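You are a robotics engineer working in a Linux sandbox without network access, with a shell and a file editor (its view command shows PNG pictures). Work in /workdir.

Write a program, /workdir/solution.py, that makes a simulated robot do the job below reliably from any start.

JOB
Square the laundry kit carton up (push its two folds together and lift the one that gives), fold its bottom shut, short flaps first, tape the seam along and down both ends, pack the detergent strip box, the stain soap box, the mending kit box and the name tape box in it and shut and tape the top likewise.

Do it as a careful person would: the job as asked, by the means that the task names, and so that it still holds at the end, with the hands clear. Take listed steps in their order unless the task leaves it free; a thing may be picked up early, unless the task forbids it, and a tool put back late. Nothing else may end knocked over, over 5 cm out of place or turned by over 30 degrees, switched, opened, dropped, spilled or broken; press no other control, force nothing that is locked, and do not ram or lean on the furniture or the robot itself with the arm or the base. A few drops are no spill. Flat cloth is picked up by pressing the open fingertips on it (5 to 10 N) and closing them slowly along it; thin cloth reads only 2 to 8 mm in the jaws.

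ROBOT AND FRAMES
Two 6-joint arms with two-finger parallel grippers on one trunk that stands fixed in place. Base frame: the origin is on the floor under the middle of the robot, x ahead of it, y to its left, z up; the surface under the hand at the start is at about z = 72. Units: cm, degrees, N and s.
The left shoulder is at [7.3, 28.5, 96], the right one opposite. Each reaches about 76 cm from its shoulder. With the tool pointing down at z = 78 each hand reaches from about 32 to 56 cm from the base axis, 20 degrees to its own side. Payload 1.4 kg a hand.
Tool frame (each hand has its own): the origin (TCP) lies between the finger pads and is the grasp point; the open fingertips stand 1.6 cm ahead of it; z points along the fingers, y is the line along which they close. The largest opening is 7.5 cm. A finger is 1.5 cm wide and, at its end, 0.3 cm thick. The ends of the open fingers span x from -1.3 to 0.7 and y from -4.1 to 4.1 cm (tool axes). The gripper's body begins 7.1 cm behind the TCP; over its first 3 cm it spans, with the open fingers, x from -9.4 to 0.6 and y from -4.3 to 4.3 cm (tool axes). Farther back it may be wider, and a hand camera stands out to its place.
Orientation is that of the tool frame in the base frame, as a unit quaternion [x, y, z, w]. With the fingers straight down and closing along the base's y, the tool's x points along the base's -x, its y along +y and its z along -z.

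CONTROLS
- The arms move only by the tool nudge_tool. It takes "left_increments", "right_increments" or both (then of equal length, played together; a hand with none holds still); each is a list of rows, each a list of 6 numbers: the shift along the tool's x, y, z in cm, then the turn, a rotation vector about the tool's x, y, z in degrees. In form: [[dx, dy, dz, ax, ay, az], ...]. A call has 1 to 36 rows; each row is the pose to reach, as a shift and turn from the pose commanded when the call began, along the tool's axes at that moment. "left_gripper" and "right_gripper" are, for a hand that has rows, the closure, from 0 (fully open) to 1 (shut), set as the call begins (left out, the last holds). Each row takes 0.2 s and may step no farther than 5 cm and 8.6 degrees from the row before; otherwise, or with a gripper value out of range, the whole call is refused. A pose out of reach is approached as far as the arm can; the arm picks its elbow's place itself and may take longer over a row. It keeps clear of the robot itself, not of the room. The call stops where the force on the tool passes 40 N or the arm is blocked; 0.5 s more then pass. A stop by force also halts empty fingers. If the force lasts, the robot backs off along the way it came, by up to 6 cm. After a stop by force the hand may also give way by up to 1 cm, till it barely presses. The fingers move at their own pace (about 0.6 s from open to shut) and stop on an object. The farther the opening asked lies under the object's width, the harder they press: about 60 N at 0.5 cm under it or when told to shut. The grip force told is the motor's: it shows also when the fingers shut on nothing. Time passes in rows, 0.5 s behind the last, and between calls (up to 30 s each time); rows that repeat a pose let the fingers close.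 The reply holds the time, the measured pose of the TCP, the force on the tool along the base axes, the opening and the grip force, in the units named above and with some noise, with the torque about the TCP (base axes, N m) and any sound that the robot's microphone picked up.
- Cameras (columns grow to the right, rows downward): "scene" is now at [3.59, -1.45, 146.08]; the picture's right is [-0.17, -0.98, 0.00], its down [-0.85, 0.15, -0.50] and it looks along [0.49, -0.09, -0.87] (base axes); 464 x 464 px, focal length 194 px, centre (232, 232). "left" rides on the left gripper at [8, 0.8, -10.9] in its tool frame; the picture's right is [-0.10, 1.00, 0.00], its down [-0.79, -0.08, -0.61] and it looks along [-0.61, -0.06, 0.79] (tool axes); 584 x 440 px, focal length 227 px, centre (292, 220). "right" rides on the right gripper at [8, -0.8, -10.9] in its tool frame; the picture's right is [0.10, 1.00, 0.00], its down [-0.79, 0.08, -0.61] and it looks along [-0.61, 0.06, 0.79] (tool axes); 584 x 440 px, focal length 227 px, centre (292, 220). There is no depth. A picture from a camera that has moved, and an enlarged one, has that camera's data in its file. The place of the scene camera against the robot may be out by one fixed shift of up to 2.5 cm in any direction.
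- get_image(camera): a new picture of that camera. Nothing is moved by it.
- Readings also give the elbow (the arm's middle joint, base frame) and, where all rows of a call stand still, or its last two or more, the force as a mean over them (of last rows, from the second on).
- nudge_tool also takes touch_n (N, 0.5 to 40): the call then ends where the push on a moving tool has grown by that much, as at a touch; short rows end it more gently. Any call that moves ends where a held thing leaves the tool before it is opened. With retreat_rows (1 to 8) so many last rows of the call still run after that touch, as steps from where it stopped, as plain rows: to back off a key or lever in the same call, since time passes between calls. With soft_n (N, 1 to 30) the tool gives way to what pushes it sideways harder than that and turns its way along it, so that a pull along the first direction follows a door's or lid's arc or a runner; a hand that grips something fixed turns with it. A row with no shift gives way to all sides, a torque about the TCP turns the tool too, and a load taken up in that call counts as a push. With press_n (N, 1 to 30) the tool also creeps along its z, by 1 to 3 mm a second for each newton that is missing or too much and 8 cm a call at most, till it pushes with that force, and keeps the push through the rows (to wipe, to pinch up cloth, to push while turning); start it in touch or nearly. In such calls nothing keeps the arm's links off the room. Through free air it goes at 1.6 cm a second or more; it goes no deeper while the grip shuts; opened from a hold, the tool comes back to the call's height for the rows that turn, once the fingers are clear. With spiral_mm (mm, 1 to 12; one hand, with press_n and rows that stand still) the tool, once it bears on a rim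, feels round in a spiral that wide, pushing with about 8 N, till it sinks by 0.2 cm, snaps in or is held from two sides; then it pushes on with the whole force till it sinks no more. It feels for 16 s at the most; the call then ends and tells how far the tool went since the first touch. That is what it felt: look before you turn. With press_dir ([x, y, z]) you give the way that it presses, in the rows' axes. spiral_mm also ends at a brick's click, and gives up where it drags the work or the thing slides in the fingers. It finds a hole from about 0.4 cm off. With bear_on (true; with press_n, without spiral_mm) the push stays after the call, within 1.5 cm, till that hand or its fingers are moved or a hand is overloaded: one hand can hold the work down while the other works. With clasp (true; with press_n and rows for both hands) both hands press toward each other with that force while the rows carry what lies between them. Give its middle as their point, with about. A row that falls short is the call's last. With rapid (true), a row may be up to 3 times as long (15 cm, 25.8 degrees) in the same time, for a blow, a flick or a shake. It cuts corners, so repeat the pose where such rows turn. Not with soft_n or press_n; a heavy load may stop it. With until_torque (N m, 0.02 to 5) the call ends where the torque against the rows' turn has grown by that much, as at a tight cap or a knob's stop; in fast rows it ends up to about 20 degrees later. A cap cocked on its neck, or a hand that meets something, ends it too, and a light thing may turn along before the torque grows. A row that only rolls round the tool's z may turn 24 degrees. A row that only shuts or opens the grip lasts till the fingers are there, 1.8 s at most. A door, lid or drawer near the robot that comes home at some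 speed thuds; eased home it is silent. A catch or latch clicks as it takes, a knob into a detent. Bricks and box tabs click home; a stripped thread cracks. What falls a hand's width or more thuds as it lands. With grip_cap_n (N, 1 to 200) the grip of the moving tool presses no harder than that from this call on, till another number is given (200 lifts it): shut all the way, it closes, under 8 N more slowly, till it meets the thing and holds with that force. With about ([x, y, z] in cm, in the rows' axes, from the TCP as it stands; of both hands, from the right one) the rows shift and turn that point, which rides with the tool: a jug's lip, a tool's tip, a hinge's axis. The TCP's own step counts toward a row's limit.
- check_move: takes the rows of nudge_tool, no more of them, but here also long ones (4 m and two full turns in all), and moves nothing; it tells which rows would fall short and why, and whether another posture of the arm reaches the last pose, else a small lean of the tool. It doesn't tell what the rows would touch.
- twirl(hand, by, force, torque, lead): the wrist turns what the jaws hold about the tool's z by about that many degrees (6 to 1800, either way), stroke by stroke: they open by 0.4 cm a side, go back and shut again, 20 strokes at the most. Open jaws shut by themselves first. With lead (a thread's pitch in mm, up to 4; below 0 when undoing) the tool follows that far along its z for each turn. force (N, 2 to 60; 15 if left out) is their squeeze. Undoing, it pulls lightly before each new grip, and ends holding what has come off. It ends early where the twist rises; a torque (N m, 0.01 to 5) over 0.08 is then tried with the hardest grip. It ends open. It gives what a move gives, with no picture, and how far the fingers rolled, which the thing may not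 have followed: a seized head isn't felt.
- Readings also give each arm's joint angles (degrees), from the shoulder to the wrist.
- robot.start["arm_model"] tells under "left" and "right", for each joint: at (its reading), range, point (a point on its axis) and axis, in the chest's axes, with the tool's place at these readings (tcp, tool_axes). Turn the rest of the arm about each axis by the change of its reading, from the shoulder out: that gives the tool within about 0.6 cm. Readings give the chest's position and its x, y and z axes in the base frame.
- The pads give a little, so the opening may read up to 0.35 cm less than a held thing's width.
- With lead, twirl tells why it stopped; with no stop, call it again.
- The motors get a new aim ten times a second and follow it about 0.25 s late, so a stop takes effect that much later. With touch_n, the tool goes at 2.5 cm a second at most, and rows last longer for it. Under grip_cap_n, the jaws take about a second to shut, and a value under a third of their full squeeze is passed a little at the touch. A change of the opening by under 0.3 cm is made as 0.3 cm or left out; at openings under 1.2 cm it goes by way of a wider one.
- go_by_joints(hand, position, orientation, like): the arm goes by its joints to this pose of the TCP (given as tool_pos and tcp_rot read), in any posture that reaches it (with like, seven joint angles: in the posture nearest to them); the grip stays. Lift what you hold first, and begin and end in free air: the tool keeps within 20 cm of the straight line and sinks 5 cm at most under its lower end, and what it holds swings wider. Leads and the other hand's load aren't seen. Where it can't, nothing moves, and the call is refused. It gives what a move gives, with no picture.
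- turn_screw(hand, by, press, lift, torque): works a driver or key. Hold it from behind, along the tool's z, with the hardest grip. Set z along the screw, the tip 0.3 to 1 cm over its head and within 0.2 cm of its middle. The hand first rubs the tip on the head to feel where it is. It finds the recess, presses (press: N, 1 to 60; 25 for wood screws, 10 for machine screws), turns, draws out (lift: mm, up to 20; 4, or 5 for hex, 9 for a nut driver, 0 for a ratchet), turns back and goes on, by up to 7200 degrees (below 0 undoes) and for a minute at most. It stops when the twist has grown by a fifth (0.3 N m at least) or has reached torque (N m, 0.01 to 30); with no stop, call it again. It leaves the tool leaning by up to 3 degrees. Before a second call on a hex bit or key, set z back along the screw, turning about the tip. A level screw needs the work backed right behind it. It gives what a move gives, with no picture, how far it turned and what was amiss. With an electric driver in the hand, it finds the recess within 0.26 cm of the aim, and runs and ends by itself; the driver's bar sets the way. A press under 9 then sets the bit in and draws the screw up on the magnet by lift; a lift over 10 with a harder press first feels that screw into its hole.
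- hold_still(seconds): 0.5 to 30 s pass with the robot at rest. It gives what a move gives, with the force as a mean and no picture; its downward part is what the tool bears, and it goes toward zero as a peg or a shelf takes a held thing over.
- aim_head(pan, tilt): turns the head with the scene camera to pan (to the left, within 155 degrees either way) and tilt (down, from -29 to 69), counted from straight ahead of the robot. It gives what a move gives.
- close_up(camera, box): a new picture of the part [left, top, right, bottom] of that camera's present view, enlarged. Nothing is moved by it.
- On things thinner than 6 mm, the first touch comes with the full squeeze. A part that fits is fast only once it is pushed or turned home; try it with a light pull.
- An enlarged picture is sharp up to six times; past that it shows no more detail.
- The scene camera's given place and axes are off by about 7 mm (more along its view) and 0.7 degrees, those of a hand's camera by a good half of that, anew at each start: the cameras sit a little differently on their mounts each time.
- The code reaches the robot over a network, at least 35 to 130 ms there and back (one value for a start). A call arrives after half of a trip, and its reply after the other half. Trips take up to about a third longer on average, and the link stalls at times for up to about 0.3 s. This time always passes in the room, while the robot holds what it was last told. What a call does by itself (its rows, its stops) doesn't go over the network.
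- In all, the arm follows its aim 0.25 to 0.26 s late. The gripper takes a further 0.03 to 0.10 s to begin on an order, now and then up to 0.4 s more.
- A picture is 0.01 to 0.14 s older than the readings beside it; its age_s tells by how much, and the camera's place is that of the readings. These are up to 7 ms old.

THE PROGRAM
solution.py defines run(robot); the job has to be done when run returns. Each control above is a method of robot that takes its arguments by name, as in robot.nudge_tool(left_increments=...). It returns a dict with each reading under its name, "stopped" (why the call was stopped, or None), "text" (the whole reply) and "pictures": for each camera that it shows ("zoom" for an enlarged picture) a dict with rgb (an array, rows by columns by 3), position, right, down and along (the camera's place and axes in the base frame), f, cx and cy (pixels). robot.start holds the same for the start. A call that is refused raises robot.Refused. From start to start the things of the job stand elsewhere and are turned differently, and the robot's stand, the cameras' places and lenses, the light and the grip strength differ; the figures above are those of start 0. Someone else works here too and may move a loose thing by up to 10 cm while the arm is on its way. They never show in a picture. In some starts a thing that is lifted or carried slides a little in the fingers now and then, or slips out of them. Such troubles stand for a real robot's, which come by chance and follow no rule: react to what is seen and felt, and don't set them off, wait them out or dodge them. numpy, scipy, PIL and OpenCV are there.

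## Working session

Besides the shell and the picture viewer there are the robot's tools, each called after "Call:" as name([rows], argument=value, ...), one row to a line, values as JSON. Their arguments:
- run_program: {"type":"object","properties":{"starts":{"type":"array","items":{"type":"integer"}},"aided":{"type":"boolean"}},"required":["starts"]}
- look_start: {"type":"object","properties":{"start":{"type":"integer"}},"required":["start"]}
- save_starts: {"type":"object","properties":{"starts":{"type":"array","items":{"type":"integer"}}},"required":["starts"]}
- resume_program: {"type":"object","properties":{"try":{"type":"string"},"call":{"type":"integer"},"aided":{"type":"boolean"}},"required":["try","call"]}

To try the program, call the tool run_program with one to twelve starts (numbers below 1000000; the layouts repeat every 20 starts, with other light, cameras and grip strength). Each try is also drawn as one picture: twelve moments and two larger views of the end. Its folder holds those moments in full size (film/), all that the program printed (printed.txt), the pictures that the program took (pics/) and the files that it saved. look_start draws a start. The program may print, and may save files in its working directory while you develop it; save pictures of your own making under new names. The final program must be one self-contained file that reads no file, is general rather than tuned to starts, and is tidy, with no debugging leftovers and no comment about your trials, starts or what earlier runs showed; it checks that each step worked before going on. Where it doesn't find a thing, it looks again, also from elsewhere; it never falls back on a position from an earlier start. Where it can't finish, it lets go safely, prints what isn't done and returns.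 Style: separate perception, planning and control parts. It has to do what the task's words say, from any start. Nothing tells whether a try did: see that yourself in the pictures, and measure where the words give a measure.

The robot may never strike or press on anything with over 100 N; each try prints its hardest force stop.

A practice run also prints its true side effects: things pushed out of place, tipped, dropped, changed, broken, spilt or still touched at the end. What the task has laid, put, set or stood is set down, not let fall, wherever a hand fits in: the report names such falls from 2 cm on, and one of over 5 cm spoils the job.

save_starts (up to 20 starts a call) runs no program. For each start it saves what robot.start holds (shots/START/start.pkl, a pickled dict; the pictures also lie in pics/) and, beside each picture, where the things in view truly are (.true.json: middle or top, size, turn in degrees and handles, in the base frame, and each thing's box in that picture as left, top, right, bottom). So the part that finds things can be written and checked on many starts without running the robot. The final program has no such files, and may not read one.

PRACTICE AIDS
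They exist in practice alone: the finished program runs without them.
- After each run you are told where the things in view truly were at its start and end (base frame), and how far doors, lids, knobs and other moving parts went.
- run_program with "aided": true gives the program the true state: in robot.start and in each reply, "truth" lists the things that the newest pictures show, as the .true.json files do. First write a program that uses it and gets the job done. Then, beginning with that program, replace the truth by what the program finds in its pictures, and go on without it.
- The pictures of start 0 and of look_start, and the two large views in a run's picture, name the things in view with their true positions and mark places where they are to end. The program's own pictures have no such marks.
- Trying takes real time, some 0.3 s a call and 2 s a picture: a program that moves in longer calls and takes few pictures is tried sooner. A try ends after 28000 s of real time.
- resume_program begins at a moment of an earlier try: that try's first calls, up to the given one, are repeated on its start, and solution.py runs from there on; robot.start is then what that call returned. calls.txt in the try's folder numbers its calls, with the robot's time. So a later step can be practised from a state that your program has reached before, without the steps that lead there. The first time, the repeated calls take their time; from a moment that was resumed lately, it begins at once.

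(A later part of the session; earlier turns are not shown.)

```bash
cd /workdir; cat lib/b_shapes.py lib/h_turn.py
```

```text
# ======================================================================================
# The things of the job, as models made of boxes
# ======================================================================================

BOARD_Z = 72.9
HALF = np.array([11.36, 7.86])    # half the carton's outer length and width
PLY, WALL, FLAP = 0.18, 5.05, 7.7  # half the card's thickness, half a wall's height, a flap's length
CORNERS = np.array(list(itertools.product((-1, 1), repeat=3)))


class Shape:
    """A thing with named parameters, the first three of which are its place and turn on the board."""
    COLOURS = ()
    SPACING = 1.2

    def __init__(self, x, y, yaw, **others):
        self.values = dict(x=x, y=y, yaw=yaw, **others)

    def __getitem__(self, name):
        return self.values[name]

    def changed(self, **values):
        twin = object.__new__(type(self))
        twin.__dict__.update(self.__dict__, values={**self.values, **values})
        return twin

    @property
    def foot(self):
        return level(self['x'], self['y'], self['yaw'], BOARD_Z)

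    def parts(self):
        """The poses and half sizes of its boxes."""
        raise NotImplementedError

    def corners(self):
        T, half = self.parts()
        return ((CORNERS * half[:, None]) @ np.swapaxes(T[:, :3, :3], 1, 2) + T[:, None, :3, 3]).reshape(-1, 3)

    def rings(self):
        """Round outlines: (part, height over the part's middle, radius)."""
        return []

    def bounds(self):
        """The pose and half sizes of an upright box round it."""
        corners = apply(inv(self.foot), self.corners())
        low, high = corners.min(0), corners.max(0)
        return self.foot @ pose(p=(low + high) / 2), (high - low) / 2


class Board(Shape):
    """The black face of the work board; x points away from the robot."""
    COLOURS = ('dark',)
    SPACING = 2.5

    def parts(self):
        return (self.foot @ pose(p=[0, 0, -0.01]))[None], np.array([[16.5, 43.5, 0.01]])


class Carton(Shape):
    """The carton. Its own x runs along the seams and its z along the tube, from the lower flaps to the upper ones.

    `stance` is 'lying' (on a long wall), 'stilts' (on its open lower flaps) or 'upright' (on the shut ones).
    `spread` is the angle between its walls; a flap's angle is 0 when open and 90 when shut."""
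    name, COLOURS = 'carton', ('card',)
    UPPER, LOWER = ('short+', 'long+', 'short-', 'long-'), ('foot short+', 'foot long+', 'foot short-', 'foot long-')

    def __init__(self, x, y, yaw, stance, **angles):
        super().__init__(x, y, yaw, **{'spread': 90.0, **dict.fromkeys(self.UPPER + self.LOWER, 0.0), **angles})
        self.stance = stance

    @property
    def frame(self):
        if self.stance == 'lying':
            return self.foot @ pose(rot(X, 90), [0, 0, 7.5 * sin(self['spread']) + 2 * PLY])
        return shifted(self.foot, Z * (WALL + (FLAP if self.stance == 'stilts' else PLY)))

    @property
    def rim(self):
        """The height of the upper long flaps' hinges over the board."""
        return self.frame[2, 3] + WALL - BOARD_Z

    def parts(self):
        c, s = cos(self['spread']), sin(self['spread'])
        middle = np.array([[11, 0, 0], [-7.5 * c, 7.5 * s, 0], [-11, 0, 0], [7.5 * c, -7.5 * s, 0]])
        out = np.array([[s, c, 0], [0, 1, 0], [-s, -c, 0], [0, -1, 0]])
        along, middle, up = np.cross(out, Z), middle + PLY * out, np.tile(Z, (4, 1))
        T = np.tile(np.eye(4), (3, 4, 1, 1))
        T[0, :, :3] = np.stack([along, out, up, middle], -1)
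        for i, (names, end) in enumerate(((self.UPPER, 1), (self.LOWER, -1)), 1):
            angle = np.radians([self[name] for name in names])[:, None]
            way = end * up * np.cos(angle) - out * np.sin(angle)
            hinge = middle + end * up * np.array([[WALL - 0.4], [WALL]] * 2)
            T[i, :, :3] = np.stack([along, np.cross(way, along), way, hinge + way * FLAP / 2], -1)
        half = [[7.6, PLY, WALL], [11.1, PLY, WALL]] * 2 + [[7.2, PLY, FLAP / 2], [10.7, PLY, FLAP / 2]] * 4
        return self.frame @ T.reshape(-1, 4, 4), np.array(half)


class Packet(Shape):
    """One of the small boxes; x runs along it, and `up` tells which of its length, width and height points up."""
    SPACING = 0.6
    KINDS = {'detergent strip box': ((12.0, 5.5, 2.8), 'teal'), 'stain soap box': ((8.5, 5.2, 3.0), 'yellow'),
             'mending kit box': ((8.0, 5.0, 2.2), 'red'), 'name tape box': ((9.0, 3.4, 2.4), 'blue')}

    def __init__(self, x, y, yaw, name, up=2):
        super().__init__(x, y, yaw)
        size, colour = self.KINDS[name]
        self.name, self.up, self.half, self.COLOURS = name, up, np.append(np.delete(size, up), size[up]) / 2, (colour,)

    def parts(self):
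        return shifted(self.foot, Z * self.half[2])[None], self.half[None]


class Gun(Shape):
    """The tape gun on its side. The origin is under the roll's middle and x points from the handle to the roller."""
    name, COLOURS = 'tape gun', ('red', 'amber')
    SPACING = 0.8
    MIDDLE = 2.9
    ROLLER = np.array([10.7, -6.0, MIDDLE])
    HANDLE = np.array([-12.35, -2.6, MIDDLE])
    BALLS = np.array([[-17.5, -2.6, 2.9, 1.7], [-14, -2.6, 2.9, 1.7], [-10.5, -2.6, 2.9, 1.7], [-6, -3.5, 1, 2.2],
                      [10.7, -6, 1.5, 1.6], [10.7, -6, 4.3, 1.6], [5, -4, 1.2, 2.5], [5, -4, 4.3, 2.0], [9.5, -3, 2.9, 2]] +
                     [[3 * cos(a), 3 * sin(a), 2.9, 3.4] for a in range(0, 360, 60)])

    def parts(self):
        T = np.array([self.foot @ pose(p=self.HANDLE), self.foot @ pose(p=[0, 0, self.MIDDLE])])
        return T, np.array([[6.4, 1.15, 1.3], [3.9, 3.9, 2.4]])

    def rings(self):
        return [(1, 2.45, 5.45), (1, 2.5, 3.8)]


class Pinch:
    """One of two fingertips that carry the carton between them.

    `stages` lists the carton's motion so far and the hand's turn (a rotation vector), which it follows in part."""

    def __init__(self, arm, point, normal, stages, height):
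        self.arm, self.point, self.normal, self.stages, self.height = arm, point, normal, stages, height
        self.toward = heading(-stages[len(stages) // 2][0][:3, :3] @ normal)
        self.azimuth = heading(point - [*arm.kin.base, 0])

    def pose(self, yaw, lean, veer, share, stage=0, out=0.0, up=0.0, force=0.0):
        motion, turn = self.stages[stage]
        normal = motion[:3, :3] @ self.normal
        R = spun(share * turn * Z) @ spun(turn * (1, 1, 0)) @ leant(self.azimuth + yaw, lean, self.toward + veer)
        T = tip_at(R, apply(motion, self.point) + normal * (bulge(R, -normal, self.height) + out) + up * Z)
        return self.arm.kin.straining(T, -force * normal) if force else T

    def task(self, leans, veers, shares):
        options, last = [], len(self.stages) - 1
        for cost, choice in variants((0, 30, -30, 60, -60, 90, -90), leans, veers, shares):
            off = [apply(self.pose(*choice, k), TIP) - apply(self.stages[k][0], self.point) for k in (0, last)]
            options.append((0.5 * cost + 2.5 * max(0.0, np.linalg.norm(off, axis=1).max() - 0.9), choice))
        return options, lambda *c: [self.pose(*c, 0, 3, 5), *(self.pose(*c, k, 0, 0, 7) for k in range(0, last + 1, 2)), self.pose(*c, last, 3, 5)]


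HANGING = 35.0  # the tube's tilt when it hangs from a hinge of its roof


class Turning(Squaring):
    """Moving the carton about, standing it up and turning it over."""

    def clearance(self, carton):
        """How far a carton would be from the other things, the platform and from overhanging the board."""
        T, half = carton.bounds()
        grid = np.array(list(itertools.product(np.linspace(-1, 1, 7), np.linspace(-1, 1, 7), (-0.95, -0.3, 0.4, 1))))
        balls = np.column_stack([apply(T, grid * half), np.zeros(len(grid))])
        over = np.abs(apply(inv(self.board.foot), balls[:, :3])[:, 0]).max() - 16.5
        return min(4.0 - over, *(obstacle.distance(balls) for obstacle in [PLATFORM, *self.obstacles([self.carton])]))

    def work_place(self):
        """Where the carton is worked on: within reach of both arms, with room to spin it."""
        def merit(place):
            spinning = min(self.clearance(Carton(*place, yaw, 'stilts')) for yaw in range(0, 180, 30))
            return min(spinning, 3.0) - 0.12 * np.linalg.norm((place - WORK_PLACE) * (2, 1))

        return max((apply(self.board.foot, [x, y, 0])[:2] for x in np.linspace(-3, 3, 5) for y in np.linspace(-10, 10, 9)), key=merit)

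    def leftward(self, point):
        """The direction in which two hands best face each other across a point."""
        return unit(unit([*(self.left.kin.base - point[:2]), 0]) - unit([*(self.right.kin.base - point[:2]), 0]))

    def plan_carry(self, points, stages, height, *options):
        """The room left, and both hands' pinches with their choices, for taking two opposite points through stages."""
        normal = unit(points[0] - points[1])
        way = 1 if (stages[len(stages) // 2][0][:3, :3] @ normal) @ self.leftward(points.mean(0)) > 0 else -1
        pinches = [Pinch(arm, point, sign * normal, stages, height)
                   for arm, point, sign in zip(self.arms.values(), points[::way], (way, -way))]
        left, *choices = self.rank_both(*(pinch.task(*options) for pinch in pinches), but=[self.carton])
        return left, pinches, choices

    def carry(self, pinches, choices, squeeze):
        """Close two fingertips on the carton, take it through their stages and let go."""
        def poses(*where):
            return [pinch.pose(*choice, *where) for pinch, choice in zip(pinches, choices)]

        last = len(pinches[0].stages) - 1
        self.go_both(*poses(0, 3, 5), 0.0)
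        self.confirm(self.carton)
        self.move(*poses(0, 2.5), speed=10)
        self.servo(*poses(0, 0.8), tries=1, speed=6)
        asked = squeeze
        for attempt in range(4):
            self.move(*poses(0, 0, 0, asked), speed=4, hold=3)
            felt = np.mean([pinch.arm.force @ pinch.normal for pinch in pinches])
            print('  pinch', round(asked, 1), round(felt, 1), round(np.linalg.norm(self.left.tip - self.right.tip), 1))
            if felt > 0.8 * squeeze or attempt == 3:
                break
            asked += min(squeeze - felt + 1, 5.0)
        ways = zip(*(poses(k, 0, 0, asked) for k in range(1, last + 1)))
        if self.move(*map(list, ways), speed=6, spin=22, hold=2):
            away = unit(self.left.tip - self.right.tip)
            self.move(*([shifted(arm.pose, 3 * arm.way * away + up * Z) for up in (0, 5)] for arm in self.arms.values()), speed=8)
        else:
            self.move(*poses(last, 1.5), speed=4)
            self.move(*poses(last, 3, 5), speed=12)

    def plan_shift(self, start, goal):
        """The best plan for carrying the standing carton from start to goal."""
        turn, plans = goal['yaw'] - start['yaw'], []
        stages = [(level(*(start.foot[:2, 3] * (1 - s) + goal.foot[:2, 3] * s), start['yaw'] + turn * s, BOARD_Z + up) @ inv(start.foot),
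                   Z * turn * (s - 0.5)) for s, up in zip((0, 0.02, 0.25, 0.5, 0.75, 0.98, 1), (0, 0.7, 0.7, 0.7, 0.7, 0.7, 0))]
        rise = start.bounds()[1][2] * 2 - start.rim
        for axis in (0, 1):
            normal = start.foot[:3, axis]
            if abs(stages[3][0][:3, :3] @ normal @ self.leftward(goal.foot[:3, 3])) > 0.45:
                points = start.foot[:3, 3] + (start.rim - 3) * Z + np.outer((1, -1), normal * HALF[axis])
                plans.append(self.plan_carry(points, stages, 3 + rise, (38, 28, 50), (0, 30, -30), (0.6, 0.9, 0.3)))
        return max(plans, key=lambda plan: plan[0], default=(-99, None, None))

    def shift_to(self, x, y, yaw, within=(2.5, 9.0)):
        """Carry the standing carton to a place, stage by stage; `yaw` less the present one is the whole turn."""
        for _ in range(7):
            start = self.carton
            turn = yaw - start['yaw']
            if math.dist((x, y), (start['x'], start['y'])) < within[0] and abs(turn) < within[1]:
                return
            whole = 1 / math.ceil(max(abs(turn), 1) / 100)
            for share in (whole, 0.7 * whole, 0.45 * whole):
                step = start.changed(x=x, y=y, yaw=start['yaw'] + share * turn)
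                left, pinches, choices = self.plan_shift(start, step)
                if left > 0:
                    break
            else:
                raise Failed('the hands cannot shift the carton')
            self.carry(pinches, choices, 5.0 if self.packets else 9.0)
            self.find_carton(step, 5, 20)
        raise Upset('the carton does not get to its place')

    def plan_tipping(self, toward, place, turn, pinch, reach, height, roll=56.0):
        """A plan for tipping the carton toward a heading so that it ends at a place, turned a little.

        It tips about the foot edge `reach` ahead of its middle; `pinch` is how far ahead of that middle and how high
        the short walls are held, and `height` how high its middle stands."""
        start = level(self.carton['x'], self.carton['y'], toward, BOARD_Z)
        edge, middle, stages = np.array([reach, 0, 0]), np.array([0, 0, height]), []
        down = level(*place, toward + turn, BOARD_Z) @ pose(p=[-height, 0, 0])
        landing = apply(down, rot(Y, roll) @ (middle - edge))
        for angle, s, up in ((0, 0, 0), (0.15 * roll, 0.1, 0.6), (0.4 * roll, 0.3, 1), (0.7 * roll, 0.6, 1), (roll, 1, 1),
                             (roll, 1, -0.2), (0.7 * roll + 27, 1, -0.3), (0.35 * roll + 58, 1, -0.3), (90, 1, -0.1)):
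            R = rot(Z, toward + turn * s) @ rot(Y, angle)
            foot = down[:3, 3] if s == 1 else apply(start, middle) * (1 - s) + landing * s - R @ (middle - edge)
            motion = pose(R, [*foot[:2], BOARD_Z + up]) @ pose(p=-edge) @ inv(start)
            stages.append((motion, R[:, 1] * (min(angle, roll) - roll / 2) + Z * turn * (s - 0.5)))
        points = apply(start, [[pinch[0], side * HALF[0], pinch[1]] for side in (1, -1)])
        return self.plan_carry(points, stages, 12, (55, 45, 65, 35), (0, 20, -20, 40, -40), (0.6,))

    def turn_over(self, place):
        """Tip the carton from its stilts onto a long wall, and on to its shut end."""
        lower, upper = dict.fromkeys(Carton.LOWER, 90), dict.fromkeys(Carton.UPPER, 90)
        for _ in range(4):
            if self.carton.stance == 'upright':
                return
            if self.carton.stance == 'stilts':
                self.shift_to(*place, self.carton['yaw'] + wrapped(heading(self.leftward(place)) - self.carton['yaw'], 180), (5, 15))
                ways, tipping = (self.carton['yaw'] - 90, self.carton['yaw'] + 90), ((-5, 14), HALF[1], WALL + FLAP)
            else:
                ways, tipping = (self.carton['yaw'] - 90,), ((-3.3, 8), WALL + PLY, HALF[1])
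            turn = np.clip(wrapped(heading(self.leftward(place)) - self.carton['yaw'], 180), -20, 20)
            plans = {toward: self.plan_tipping(toward, place, turn, *tipping) for toward in ways}
            toward = max(plans, key=lambda toward: plans[toward][0])
            print('  tip', {round(k): round(v[0], 1) for k, v in plans.items()})
            if plans[toward][0] < -0.5:
                raise Failed('the hands cannot tip the carton')
            self.carry(*plans[toward][1:], 9.0)
            yaw = toward + turn + 90
            stances = [Carton(*place, yaw, 'lying', **upper), Carton(*place, yaw, 'upright', **lower), Carton(*place, yaw, 'stilts', **upper)]
            self.find_stance(stances[self.carton.stance == 'lying':] + stances[:self.carton.stance == 'lying'])
        if self.carton.stance != 'upright':
            raise Upset('the carton has not turned over')

    def raising(self, place, toward):
        """The poses of the lying tube's middle as it is lifted by its near end, swung round and pivoted upright."""
        lying, reach = self.carton, WALL + FLAP

        def tilted(edge, yaw, tilt, up=0.0):
            return level(*edge, yaw, BOARD_Z + up) @ pose(rot(Y, tilt)) @ pose(p=[-reach, 0, HALF[1]])

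        yaw, edge = lying['yaw'] - 90, place - HALF[1] * rot(Z, toward)[:2, 0]
        start = tilted(lying.foot[:2, 3] + reach * rot(Z, yaw)[:2, 0], yaw, 0)
        hanging, stages = tilted(edge, toward, HANGING, 1.5), [start]
        for s, tilt, up in ((0, 16, 0), (0, HANGING, 1.5), (0.33, HANGING, 1.5), (0.67, HANGING, 1.5)):
            T = tilted((0, 0), yaw + wrapped(toward - yaw) * s, tilt, up)
            T[:2, 3] = start[:2, 3] * (1 - s) + hanging[:2, 3] * s
            stages.append(T)
        return stages + [hanging] + [tilted(edge, toward, tilt) for tilt in np.linspace(HANGING, 90, 7)]

    def stand_up(self, place):
        """Take the lying tube by the roof's near flap, let it hang, and pivot it upright on its far end."""
        lying, plans = self.carton, []
        stages = {toward: self.raising(place, toward) for toward in (-80, -72, -90, 70, 80)}
        hull = np.array(list(itertools.product(np.linspace(-1, 1, 9), np.linspace(-1, 1, 5), (-1, 1)))) * [WALL + FLAP, *HALF]
        hulls = {toward: np.column_stack([np.vstack([apply(T, hull) for T in way]), np.zeros(len(way) * len(hull))])
                 for toward, way in stages.items()}
        free = {toward: min(obstacle.distance(balls) for obstacle in [PLATFORM, *self.obstacles([lying])]) for toward, balls in hulls.items()}

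        def way(along, veer, roll, bend, toward):
            z, y = rot(Z, veer) @ X, Z * roll
            grip = pose(np.column_stack([np.cross(y, z), y, z]), [-WALL - FLAP + 2.4, along, HALF[1] - PLY])
            start, bends = stages[toward][0], [bend, bend - 6] + [24] * 5 + [22, 20, 17, 14, 11, 8]
            bent = start @ shifted(turned(grip, Y, bend, grip[:3, 3]), 0.8 * Z)
            held = [T @ turned(grip, Y, angle, [-WALL, 0, HALF[1]]) for T, angle in zip(stages[toward], bends)]
            return [shifted(bent, -3.2 * start[:3, 0] + 3.5 * Z), shifted(bent, -2.3 * start[:3, 0]), bent, *held, shifted(held[-1], 4 * Z)]

        for side, arm in self.arms.items():
            options = variants(np.array([3, 0, 5.5, -3]) * arm.way, np.array([35, 50, 20, 62, 0]) * -arm.way, (1, -1), (30, 37, 44), stages)
            options = [(0.5 * cost + 0.03 * choice[3] + max(0.0, 2 - free[choice[4]]), choice) for cost, choice in options]
            plans.append((*self.ranked(side, options, way, 5.0, but=[lying])[0][:3], side))
        _, left, choice, side = max(plans, key=lambda plan: plan[0])
        print('  stand', side, round(left, 1), np.array(choice), round(free[choice[4]], 1))
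        if left < -0.5:
            raise Failed('no hand can stand the carton up')
        arm, poses = self.arms[side], way(*choice)
        self.make_way(self.other(side).side, np.vstack([*arm.kin.balls(arm.kin.solve(np.array(poses)), OPEN), hulls[choice[4]][::3]]))
        self.go(side, poses[0], 5.0)
        self.confirm(lying)
        self.reach(**{side: poses[1:3]}, speed=8)
        self.move(**{side: poses[3]}, speed=3, grip={side: 0.0}, hold=2)
        self.move(**{side: poses[4:9]}, speed=8, spin=25, hold=3)
        self.move(**{side: shifted(poses[9], -2.5 * Z)}, speed=1.5, touch_n=4)
        low = np.clip(arm.aim[2, 3] - poses[9][2, 3], -2.5, 1.0) - 0.15
        self.move(**{side: [shifted(T, low * Z * k) for T, k in zip(poses[10:-1], (1, 1, 0.9, 0.7, 0.4, 0))]}, speed=5)
        self.move(**{side: shifted(arm.aim, -2 * Z)}, speed=2, touch_n=4)
        self.move(**{side: arm.aim}, grip={side: 4.0}, hold=3)
        self.move(**{side: shifted(arm.aim, 7 * Z)}, speed=10)
        self.find_stance([Carton(*place, choice[4] - 90, 'stilts'), lying, lying.changed(x=place[0], y=place[1], yaw=choice[4] + 90)], spread=6)
        if self.carton.stance == 'lying':
            raise Upset('the carton has fallen back')
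```

```bash
cd /workdir; cat lib/j_tape.py lib/e_ctl.py
```

```text
class Taping(Folding):
    """Working the tape gun with the right hand while the left one holds the flaps down."""
    CARRYING = pose(tool_down(0, 10), [-9.5, -2.6, 2.3])    # the hand's pose on the lying gun, to move it
    WORKING = pose(tool_down(180, -25), [-10, -2.6, 2.3])  # and to tape with it
    WEIGHT, MASS_POINT = 4.7, np.array([-1.5, -1.2, 2.9])
    # The roller's way: how far along the seam and how high over the lid, the gun's slope, and the push along and up in N.
    STRIP = ((19, 5, 80, 0, 0), (16, -5, 84, 0, 0), (12.6, -5, 84, -5, 0), (12.6, -2.8, 82, -4, 1), (12.6, 1, 79, -2.2, 1),
             (10.7, 1.25, 76, -1, -7), (8, 1.25, 72, -1.5, -8), (4.5, 1.25, 67, -1, -8), (-5, 1.25, 55, -1.5, -8), (-5, 14, 55, 0, 0))

    def bearing(self, gun, hold, push=(0, 0, 0)):
        """The command that holds the gun at a pose against its weight and pushes with its roller."""
        kin, back = self.right.kin, inv(hold)
        return kin.straining(kin.straining(gun @ hold, self.WEIGHT * Z, apply(back, self.MASS_POINT)), push, apply(back, Gun.ROLLER))

    @staticmethod
    def gun_on(S, along, up, slope, aside=0.0):
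        """The gun's pose with its roller at a place over the seam S."""
        u, v = cos(slope) * X - sin(slope) * Z, sin(slope) * X + cos(slope) * Z
        return S @ tip_at(np.column_stack([u, v, np.cross(u, v)]), [along, aside, PLY + up], Gun.ROLLER)

    def holding(self, S, yaw, lean, up=0.5, force=0.0, along=-7.0):
        return self.left.kin.straining(S @ tip_at(tool_down(yaw, lean), [along, 0, up]), -force * Z)

    def taping_room(self, carton):
        """The room left when this carton is taped, and the left hand's turn and lean for it."""
        S, load = self.seam(carton), placed(inv(self.WORKING), Gun.BALLS)
        limits = dict(but=[self.carton, self.gun], touch=[Block(*carton.changed(**dict.fromkeys(Carton.UPPER, 90)).bounds())])
        _, right, _, q = self.ranked('right', variants(), lambda: [self.gun_on(S, *step[:3]) @ self.WORKING for step in self.STRIP],
                                     load=load, **limits)[0]
        _, left, choice, _ = self.ranked('left', variants((0, 10, -10), (45, 55, 35)), lambda *c: [self.holding(S, *c, 1.5), self.holding(S, *c, 7, 0, -11)],
                                         OPEN, avoid=[Cluster(self.right.kin.balls(q[7], 2.3, load))], **limits)[0]
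        return min(left, right), choice

    def taping_spot(self):
        """The carton where it is best taped, with room to spin it."""
        middle = self.work_place()
        spots = [self.carton.changed(x=middle[0] + x, y=middle[1] + y, yaw=yaw)
                 for x in (0, -2.5, 2.5) for y in (0, -3, -6, 3) for yaw in (-42, -50, -58, -66)]

        def merit(spot):
            spinning = min(self.clearance(spot.changed(yaw=yaw)) for yaw in range(0, 180, 30))
            return min(self.taping_room(spot)[0], 3.0) + min(spinning, 2.5) - 0.08 * math.dist(middle, spot.foot[:2, 3])

        return max(spots, key=merit)

    def gun_place(self, carton):
        """Where the gun can lie so that the right hand takes it both ways, clear of the spinning carton."""
        spinning = Cluster(np.array([[carton['x'], carton['y'], BOARD_Z + z, 15.0] for z in (0, 8, 16)]))
        options = []
        for x, y, yaw in itertools.product(range(-6, 13, 3), range(-39, -14, 3), range(0, 100, 8)):
            gun = Gun(*apply(self.board.foot, [x, y, 0])[:2], self.board['yaw'] + yaw)
            balls = placed(gun.foot, Gun.BALLS)
            over = (np.abs(apply(inv(self.board.foot), balls[2:, :3])[:, :2]) - (16, 43)).max()
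            if over < 0 and spinning.distance(balls) > 0:
                options.append((0.01 * yaw + 0.04 * math.hypot(x - 4, y + 32) + 0.3 * max(0.0, 5 - spinning.distance(balls)), (gun,)))
        return self.plan('right', options, lambda gun: [shifted(gun.foot @ hold, up * Z) for hold in (self.CARRYING, self.WORKING) for up in (0, 9)],
                         opening=5.5, but=[self.gun, self.carton], avoid=[spinning])[0]

    def find_gun(self):
        points = apply(self.gun.bounds()[0], CORNERS * (self.gun.bounds()[1] + [2, 3, 0]))
        views = [self.look_from('right', points, near=22, far=38), self.overview(points, 12)]
        self.gun = self.find(self.gun, 'right', 12, 30, [view for view in views if view is not None])

    def take_gun(self, hold):
        arm = self.right
        self.find_gun()
        T = self.gun.foot @ hold
        if self.ranked('right', variants(), lambda: [T, shifted(T, 8 * Z)], 6.0, but=[self.gun])[0][1] < -1.0:
            raise Upset('the tape gun cannot be taken where it lies')
        self.go('right', shifted(T, 8 * Z), 6.0)
        self.confirm(self.gun)
        self.move(right=shifted(T, 3 * Z), speed=10)
        self.servo(right=T, tries=2, speed=6)
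        self.move(right=arm.aim, grip={'right': 0.0}, hold=4)
        if not 1.6 < arm.width < 3.0:
            self.release('right', 6.0, shifted(T, 9 * Z))
            raise Upset('the tape gun was not gripped')
        arm.held, arm.hold, arm.load, self.gun = self.gun, hold, placed(inv(hold), Gun.BALLS + [0, 0, 0, 0.7]), None
        self.move(right=[self.bearing(shifted(arm.held.foot, up * Z), hold) for up in (1, 5)], speed=6)

    def release(self, side, opening, way):
        arm = self.arms[side]
        arm.held, arm.load = None, None
        self.move(**{side: arm.aim}, grip={side: opening}, grip_cap_n=200, hold=3)
        self.move(**{side: way}, speed=10)

    def lay_gun(self, gun):
        hold = self.right.hold
        self.go('right', self.bearing(shifted(gun.foot, 6 * Z), hold), speed=15)
        self.move(right=self.bearing(shifted(gun.foot, 2.5 * Z), hold), speed=8)
        self.servo(right=shifted(gun.foot @ hold, 1.5 * Z), tries=1, speed=6)
        self.move(right=[self.bearing(gun.foot, hold), gun.foot @ hold], speed=2, hold=1)
        self.gun = gun.changed()
        self.release('right', 6.0, shifted(self.right.aim, 9 * Z))

    def move_gun(self, goal):
        """Bring the gun to a place, and see that it lies there."""
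        for _ in range(3):
            distance, angle = gap(self.gun.foot, goal.foot)
            if distance < 2.8 and angle < 12:
                return
            self.take_gun(self.CARRYING)
            self.lay_gun(goal)
            self.find_gun()
        raise Failed('the tape gun does not get to its place')

    def lay_strip(self, rack):
        """Lay one strip up the far end wall and along the seam, well past its middle; True if it came off the roll in one piece."""
        S, (_, choice), off = self.seam(), self.taping_room(self.carton), np.zeros(5)

        def roller(*steps):
            return [self.bearing(self.gun_on(S, *step[:3]), self.WORKING, S[:3, :3] @ (step[3], 0, step[4])) for step in steps + off]

        def rolled():
            return apply(inv(S) @ self.right.pose @ inv(self.WORKING), Gun.ROLLER)[::2] - (0, PLY)

        self.go('left', self.holding(S, *choice, 9), OPEN)
        self.confirm(self.carton)
        self.servo(self.holding(S, *choice, 5.5), tries=1)
        self.move([self.holding(S, *choice, 2), self.holding(S, *choice, 0.5, 8), self.holding(S, *choice, 0.5, 18)], speed=4, hold=1)
        self.left.busy, self.carton = True, self.carton.changed(**dict.fromkeys(Carton.UPPER, 90))
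        self.take_gun(self.WORKING)
        self.go('right', *roller(self.STRIP[0]), speed=15)
        self.move(right=roller(self.STRIP[1]), speed=8, hold=2)
        self.move(right=roller(self.STRIP[2]), speed=3, hold=2)
        wall, self.heard = rolled()[0], []
        off[0] = np.clip(wall - self.STRIP[2][0], -1.5, 1.5)
        self.move(right=roller(self.STRIP[3]), speed=3)
        for up in np.arange(-1.8, 4, 0.55):  # feel for the edge: a roller that flies over it breaks the tape
            self.move(right=roller((self.STRIP[4][0], up, *self.STRIP[4][2:])), speed=2, hold=1)
            print('  edge', round(up, 1), rolled(), self.heard[-1:])
            if rolled()[0] < wall - 0.9:
                break
        off[1] = np.clip(rolled()[1] - self.STRIP[5][1], -2, 2)
        self.move(right=roller(*self.STRIP[5:8]), speed=3, hold=1)
        print('  lid', rolled(), self.heard)
        whole = 'rip' in str(self.heard) and 'snap' not in str(self.heard) and rolled()[0] < self.STRIP[6][0]
        self.left.busy = False
        self.move([self.holding(S, *choice, 2.5), self.holding(S, *choice, 7, 0, -11)], speed=8)
        self.make_way('left', self.right.kin.balls(self.right.kin.solve(np.array(roller(*self.STRIP[7:]))), 2.3, self.right.load))
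        if rolled()[0] < self.STRIP[6][0]:
            self.move(right=roller(self.STRIP[8]), speed=3, hold=1)
        self.move(right=roller((rolled()[0] - off[0], *self.STRIP[9][1:])), speed=6)
        self.lay_gun(rack)
        return whole

    def tape_end(self, spot, yaw, rack):
        """Turn one end of the carton away from the robot and tape the seam from there."""
        self.move_gun(rack)
        self.shift_to(spot['x'], spot['y'], yaw)
        whole = self.lay_strip(rack)
        views = self.find_carton(self.carton, 4, 10)
        for name in ('long+', 'long-'):
            self.carton = scan(self.carton, name, (90, 55), views)
        print('  taped', whole, round(taped(self.seam(), views), 2))
        if not whole or min(self.carton['long+'], self.carton['long-']) < 90 or taped(self.seam(), views) < 0.85:
            raise Upset('the tape does not lie as it should')


# ======================================================================================
# Control
# ======================================================================================

class Failed(Exception):
    """A step could not be done."""


class Upset(Failed):
    """A step has to be begun afresh: a thing was moved, has slipped or was in the way."""


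class Arm:
    """One arm's state. Its poses are the true ones: `offsets` is what its joints stand off their readings."""

    def __init__(self, side, start):
        self.side, self.way = side, 1 if side == 'left' else -1
        self.kin = Kinematics(start['arm_model'][side], np.array(start['chest position']))
        self.offsets, self.busy, self.astray = np.zeros(6), False, False
        self.held, self.hold, self.load = None, None, None  # the thing as it lay, the hand's pose on it, balls that fill it
        self.read(start)
        self.aim = self.pose.copy()
        self.mount = inv(self.pose) @ camera_pose(start['pictures'][side])

    def offset(self, T, sign):
        q = self.kin.solve(T)
        moved = self.kin.forward(np.nan_to_num(q) + sign * self.offsets)
        return np.where(np.isnan(q).any(-1)[..., None, None], T, moved)

    def calibrate(self, offsets, mount):
        aim, now = self.offset(np.array([self.aim, self.pose]), -1)
        self.kin.range = self.kin.range + offsets[:, None]
        self.offsets, self.q, self.mount = self.offsets + offsets, self.q + offsets, self.mount @ mount
        self.aim, self.pose = self.offset(np.array([aim, now]), 1)

    def read(self, reply):
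        s = self.side
        self.pose = self.offset(pose(Rotation.from_quat(reply[s + '_tcp_rot']).as_matrix(), reply[s + '_tool_pos']), 1)
        self.force = np.array(reply[s + '_wrist_force'], float)
        self.width = reply[s + '_width']
        self.q = np.array(reply[s + '_joint angles'])[Kinematics.USED] + self.offsets

    @property
    def tip(self):
        return apply(self.pose, TIP)

    def balls(self):
        return self.kin.balls(self.q, self.width, self.load)


class Rig:
    """The robot, commanded by absolute poses."""

    def __init__(self, robot):
        self.robot = robot
        self.left, self.right = Arm('left', robot.start), Arm('right', robot.start)
        self.arms = {'left': self.left, 'right': self.right}
        self.reply = robot.start
        self.heard = []

    def other(self, side):
        return self.right if side == 'left' else self.left

    def call(self, name, **arguments):
        reply = getattr(self.robot, name)(**arguments)
        if 'left_tool_pos' in reply:
            self.reply = reply
            for arm in self.arms.values():
                arm.read(reply)
        if reply.get('heard'):
            self.heard.append(str(reply['heard']))
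        return reply

    def jump(self, side, aim):
        """Send an arm in free air to a near pose by its joints; False if that is refused."""
        arm = self.arms[side]
        told = arm.offset(aim, -1)
        try:
            self.call('go_by_joints', hand=side, position=told[:3, 3].tolist(),
                      orientation=Rotation.from_matrix(told[:3, :3]).as_quat().tolist(), like=self.reply[side + '_joint angles'])
        except self.robot.Refused:
            return False
        arm.aim, arm.astray = aim, False
        return True

    def settle(self, side):
        """After a stop, tell an arm in free air its aim afresh, so that the steps that follow count from a known pose."""
        arm = self.arms[side]
        if arm.astray or (arm.load is None and gap(arm.aim, arm.pose)[0] > 2.2):
            if not self.jump(side, arm.kin.reachable(shifted(arm.pose, 0.5 * Z))):
                arm.aim = arm.pose.copy()

    def wait(self, seconds):
        self.call('hold_still', seconds=seconds)

    def move(self, left=None, right=None, speed=15.0, spin=35.0, grip=None, hold=0, **options):
        """Run the hands through their waypoints together; returns why it stopped early, or None."""
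        paths = {side: [self.arms[side].aim, *self.arms[side].kin.reachable(np.reshape(way, (-1, 4, 4)))]
                 for side, way in (('left', left), ('right', right)) if way is not None}
        legs = max(len(path) for path in paths.values())
        paths = {side: path + [path[-1]] * (legs - len(path)) for side, path in paths.items()}
        rows = {side: [] for side in paths}
        for i in range(1, legs):
            gaps = [gap(path[i - 1], path[i]) for path in paths.values()]
            n = max(1, math.ceil(max(max(d / min(0.2 * speed, 4.5), a / min(0.2 * spin, 8.0)) for d, a in gaps) - 1e-6))
            for side, path in paths.items():
                rows[side] += [between(path[i - 1], path[i], (k + 1) / n) for k in range(n)]
        rows = {side: way + [way[-1]] * hold for side, way in rows.items()}
        total = len(next(iter(rows.values())))
        size = math.ceil(total / math.ceil(total / 36))
        for first in range(0, total, size):
            why = self.play({side: way[first:first + size] for side, way in rows.items()}, grip or {}, options)
            if why:
                return why
        return None

    def reach(self, **arguments):
        """A move that has to get through."""
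        if self.move(**arguments):
            raise Upset('an arm was held up')

    def play(self, rows, grip, options):
        arguments = dict(options)
        for side, way in rows.items():
            told = self.arms[side].offset(np.array([self.arms[side].aim] + way), -1)
            steps = inv(told[0]) @ told[1:]
            arguments[side + '_increments'] = np.hstack([steps[:, :3, 3], rotvec(steps[:, :3, :3])]).round(3).tolist()
            if side in grip:
                arguments[side + '_gripper'] = float(np.clip(1 - grip[side] / OPEN, 0, 1))
        reply = self.call('nudge_tool', **arguments)
        short = [key for key in reply if 'out of reach' in key]
        if short:
            self.wait(0.6)
        for side, way in rows.items():
            arm = self.arms[side]
            if any(side in key for key in short):
                arm.aim, arm.astray = arm.pose.copy(), True
            elif reply['stopped']:
                arm.aim, arm.astray = self.aim_after_stop(arm, [arm.aim] + way, reply['stopped']), True
            else:
                arm.aim = way[-1]
        for arm in self.arms.values():
            gone = f'({arm.side} hand): the held thing left' in str(reply['stopped'])
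            if arm.load is not None and (gone or arm.width < 1.0):
                arm.load = None
                raise Upset(f'the {arm.held.name} has slipped out of the fingers')
        return reply['stopped'] or (str(reply[short[0]]) if short else None)

    @staticmethod
    def aim_after_stop(arm, rows, why):
        """After a touch the command lies on the rows, as far along as the tool got; else it lies at the tool."""
        if "on the row's line" not in why:
            return arm.pose.copy()
        last = min(int(re.search(r'row (\d+)', why).group(1)), len(rows) - 1)
        near = [between(rows[i], rows[i + 1], s) for i in range(max(0, last - 4), last) for s in np.linspace(0, 1, 21)]
        return min(near, key=lambda T: np.hypot(*np.multiply(gap(T, arm.pose), (1, 0.1))))

    def servo(self, left=None, right=None, tries=3, within=0.3, limit=22.0, sideways=False, **options):
        """Bring the soft arms to poses by adding their present lag to the command; True when they got there."""
        goals = {side: T for side, T in (('left', left), ('right', right)) if T is not None}
        for _ in range(tries):
            aims = {}
            for side, T in goals.items():
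                arm = self.arms[side]
                lag = arm.aim[:3, 3] - arm.pose[:3, 3]
                if sideways:
                    lag[2] = np.clip(lag[2], -0.8, 1.2)
                aims[side] = pose(arm.aim[:3, :3] @ arm.pose[:3, :3].T @ T[:3, :3], T[:3, 3] + lag)
            if self.move(**aims, **options):
                return False
            misses = [self.arms[side].tip - apply(T, TIP) for side, T in goals.items()]
            if max(np.linalg.norm(miss[:2] if sideways else miss) for miss in misses) < within:
                return True
            if max(np.linalg.norm(self.arms[side].force) for side in goals) > limit:
                break
        return False

    def march(self, left=None, right=None, limit=16.0):
        """Push through waypoints one by one, making up for the arms' lag; False if that took too much force."""
        ways = {side: way for side, way in (('left', left), ('right', right)) if way is not None}
        for goals in zip(*ways.values()):
            self.servo(**dict(zip(ways, goals)), tries=2, within=0.6, limit=limit, sideways=True, speed=4)
            if self.reply['stopped'] or max(np.linalg.norm(self.arms[side].force) for side in ways) > limit:
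                return False
        return True

    def follow(self, side, postures, goal, **options):
        """Move one arm along straight lines of its joints to a pose."""
        kin, way = self.arms[side].kin, []
        for a, b in zip(postures, postures[1:]):
            way += list(kin.forward(np.linspace(a, b, int(np.abs(b - a).max() / 5.5) + 2)[1:]))
        return self.move(**{side: way[:-1] + [goal]}, **{'speed': 22, 'spin': 42, **options})
```

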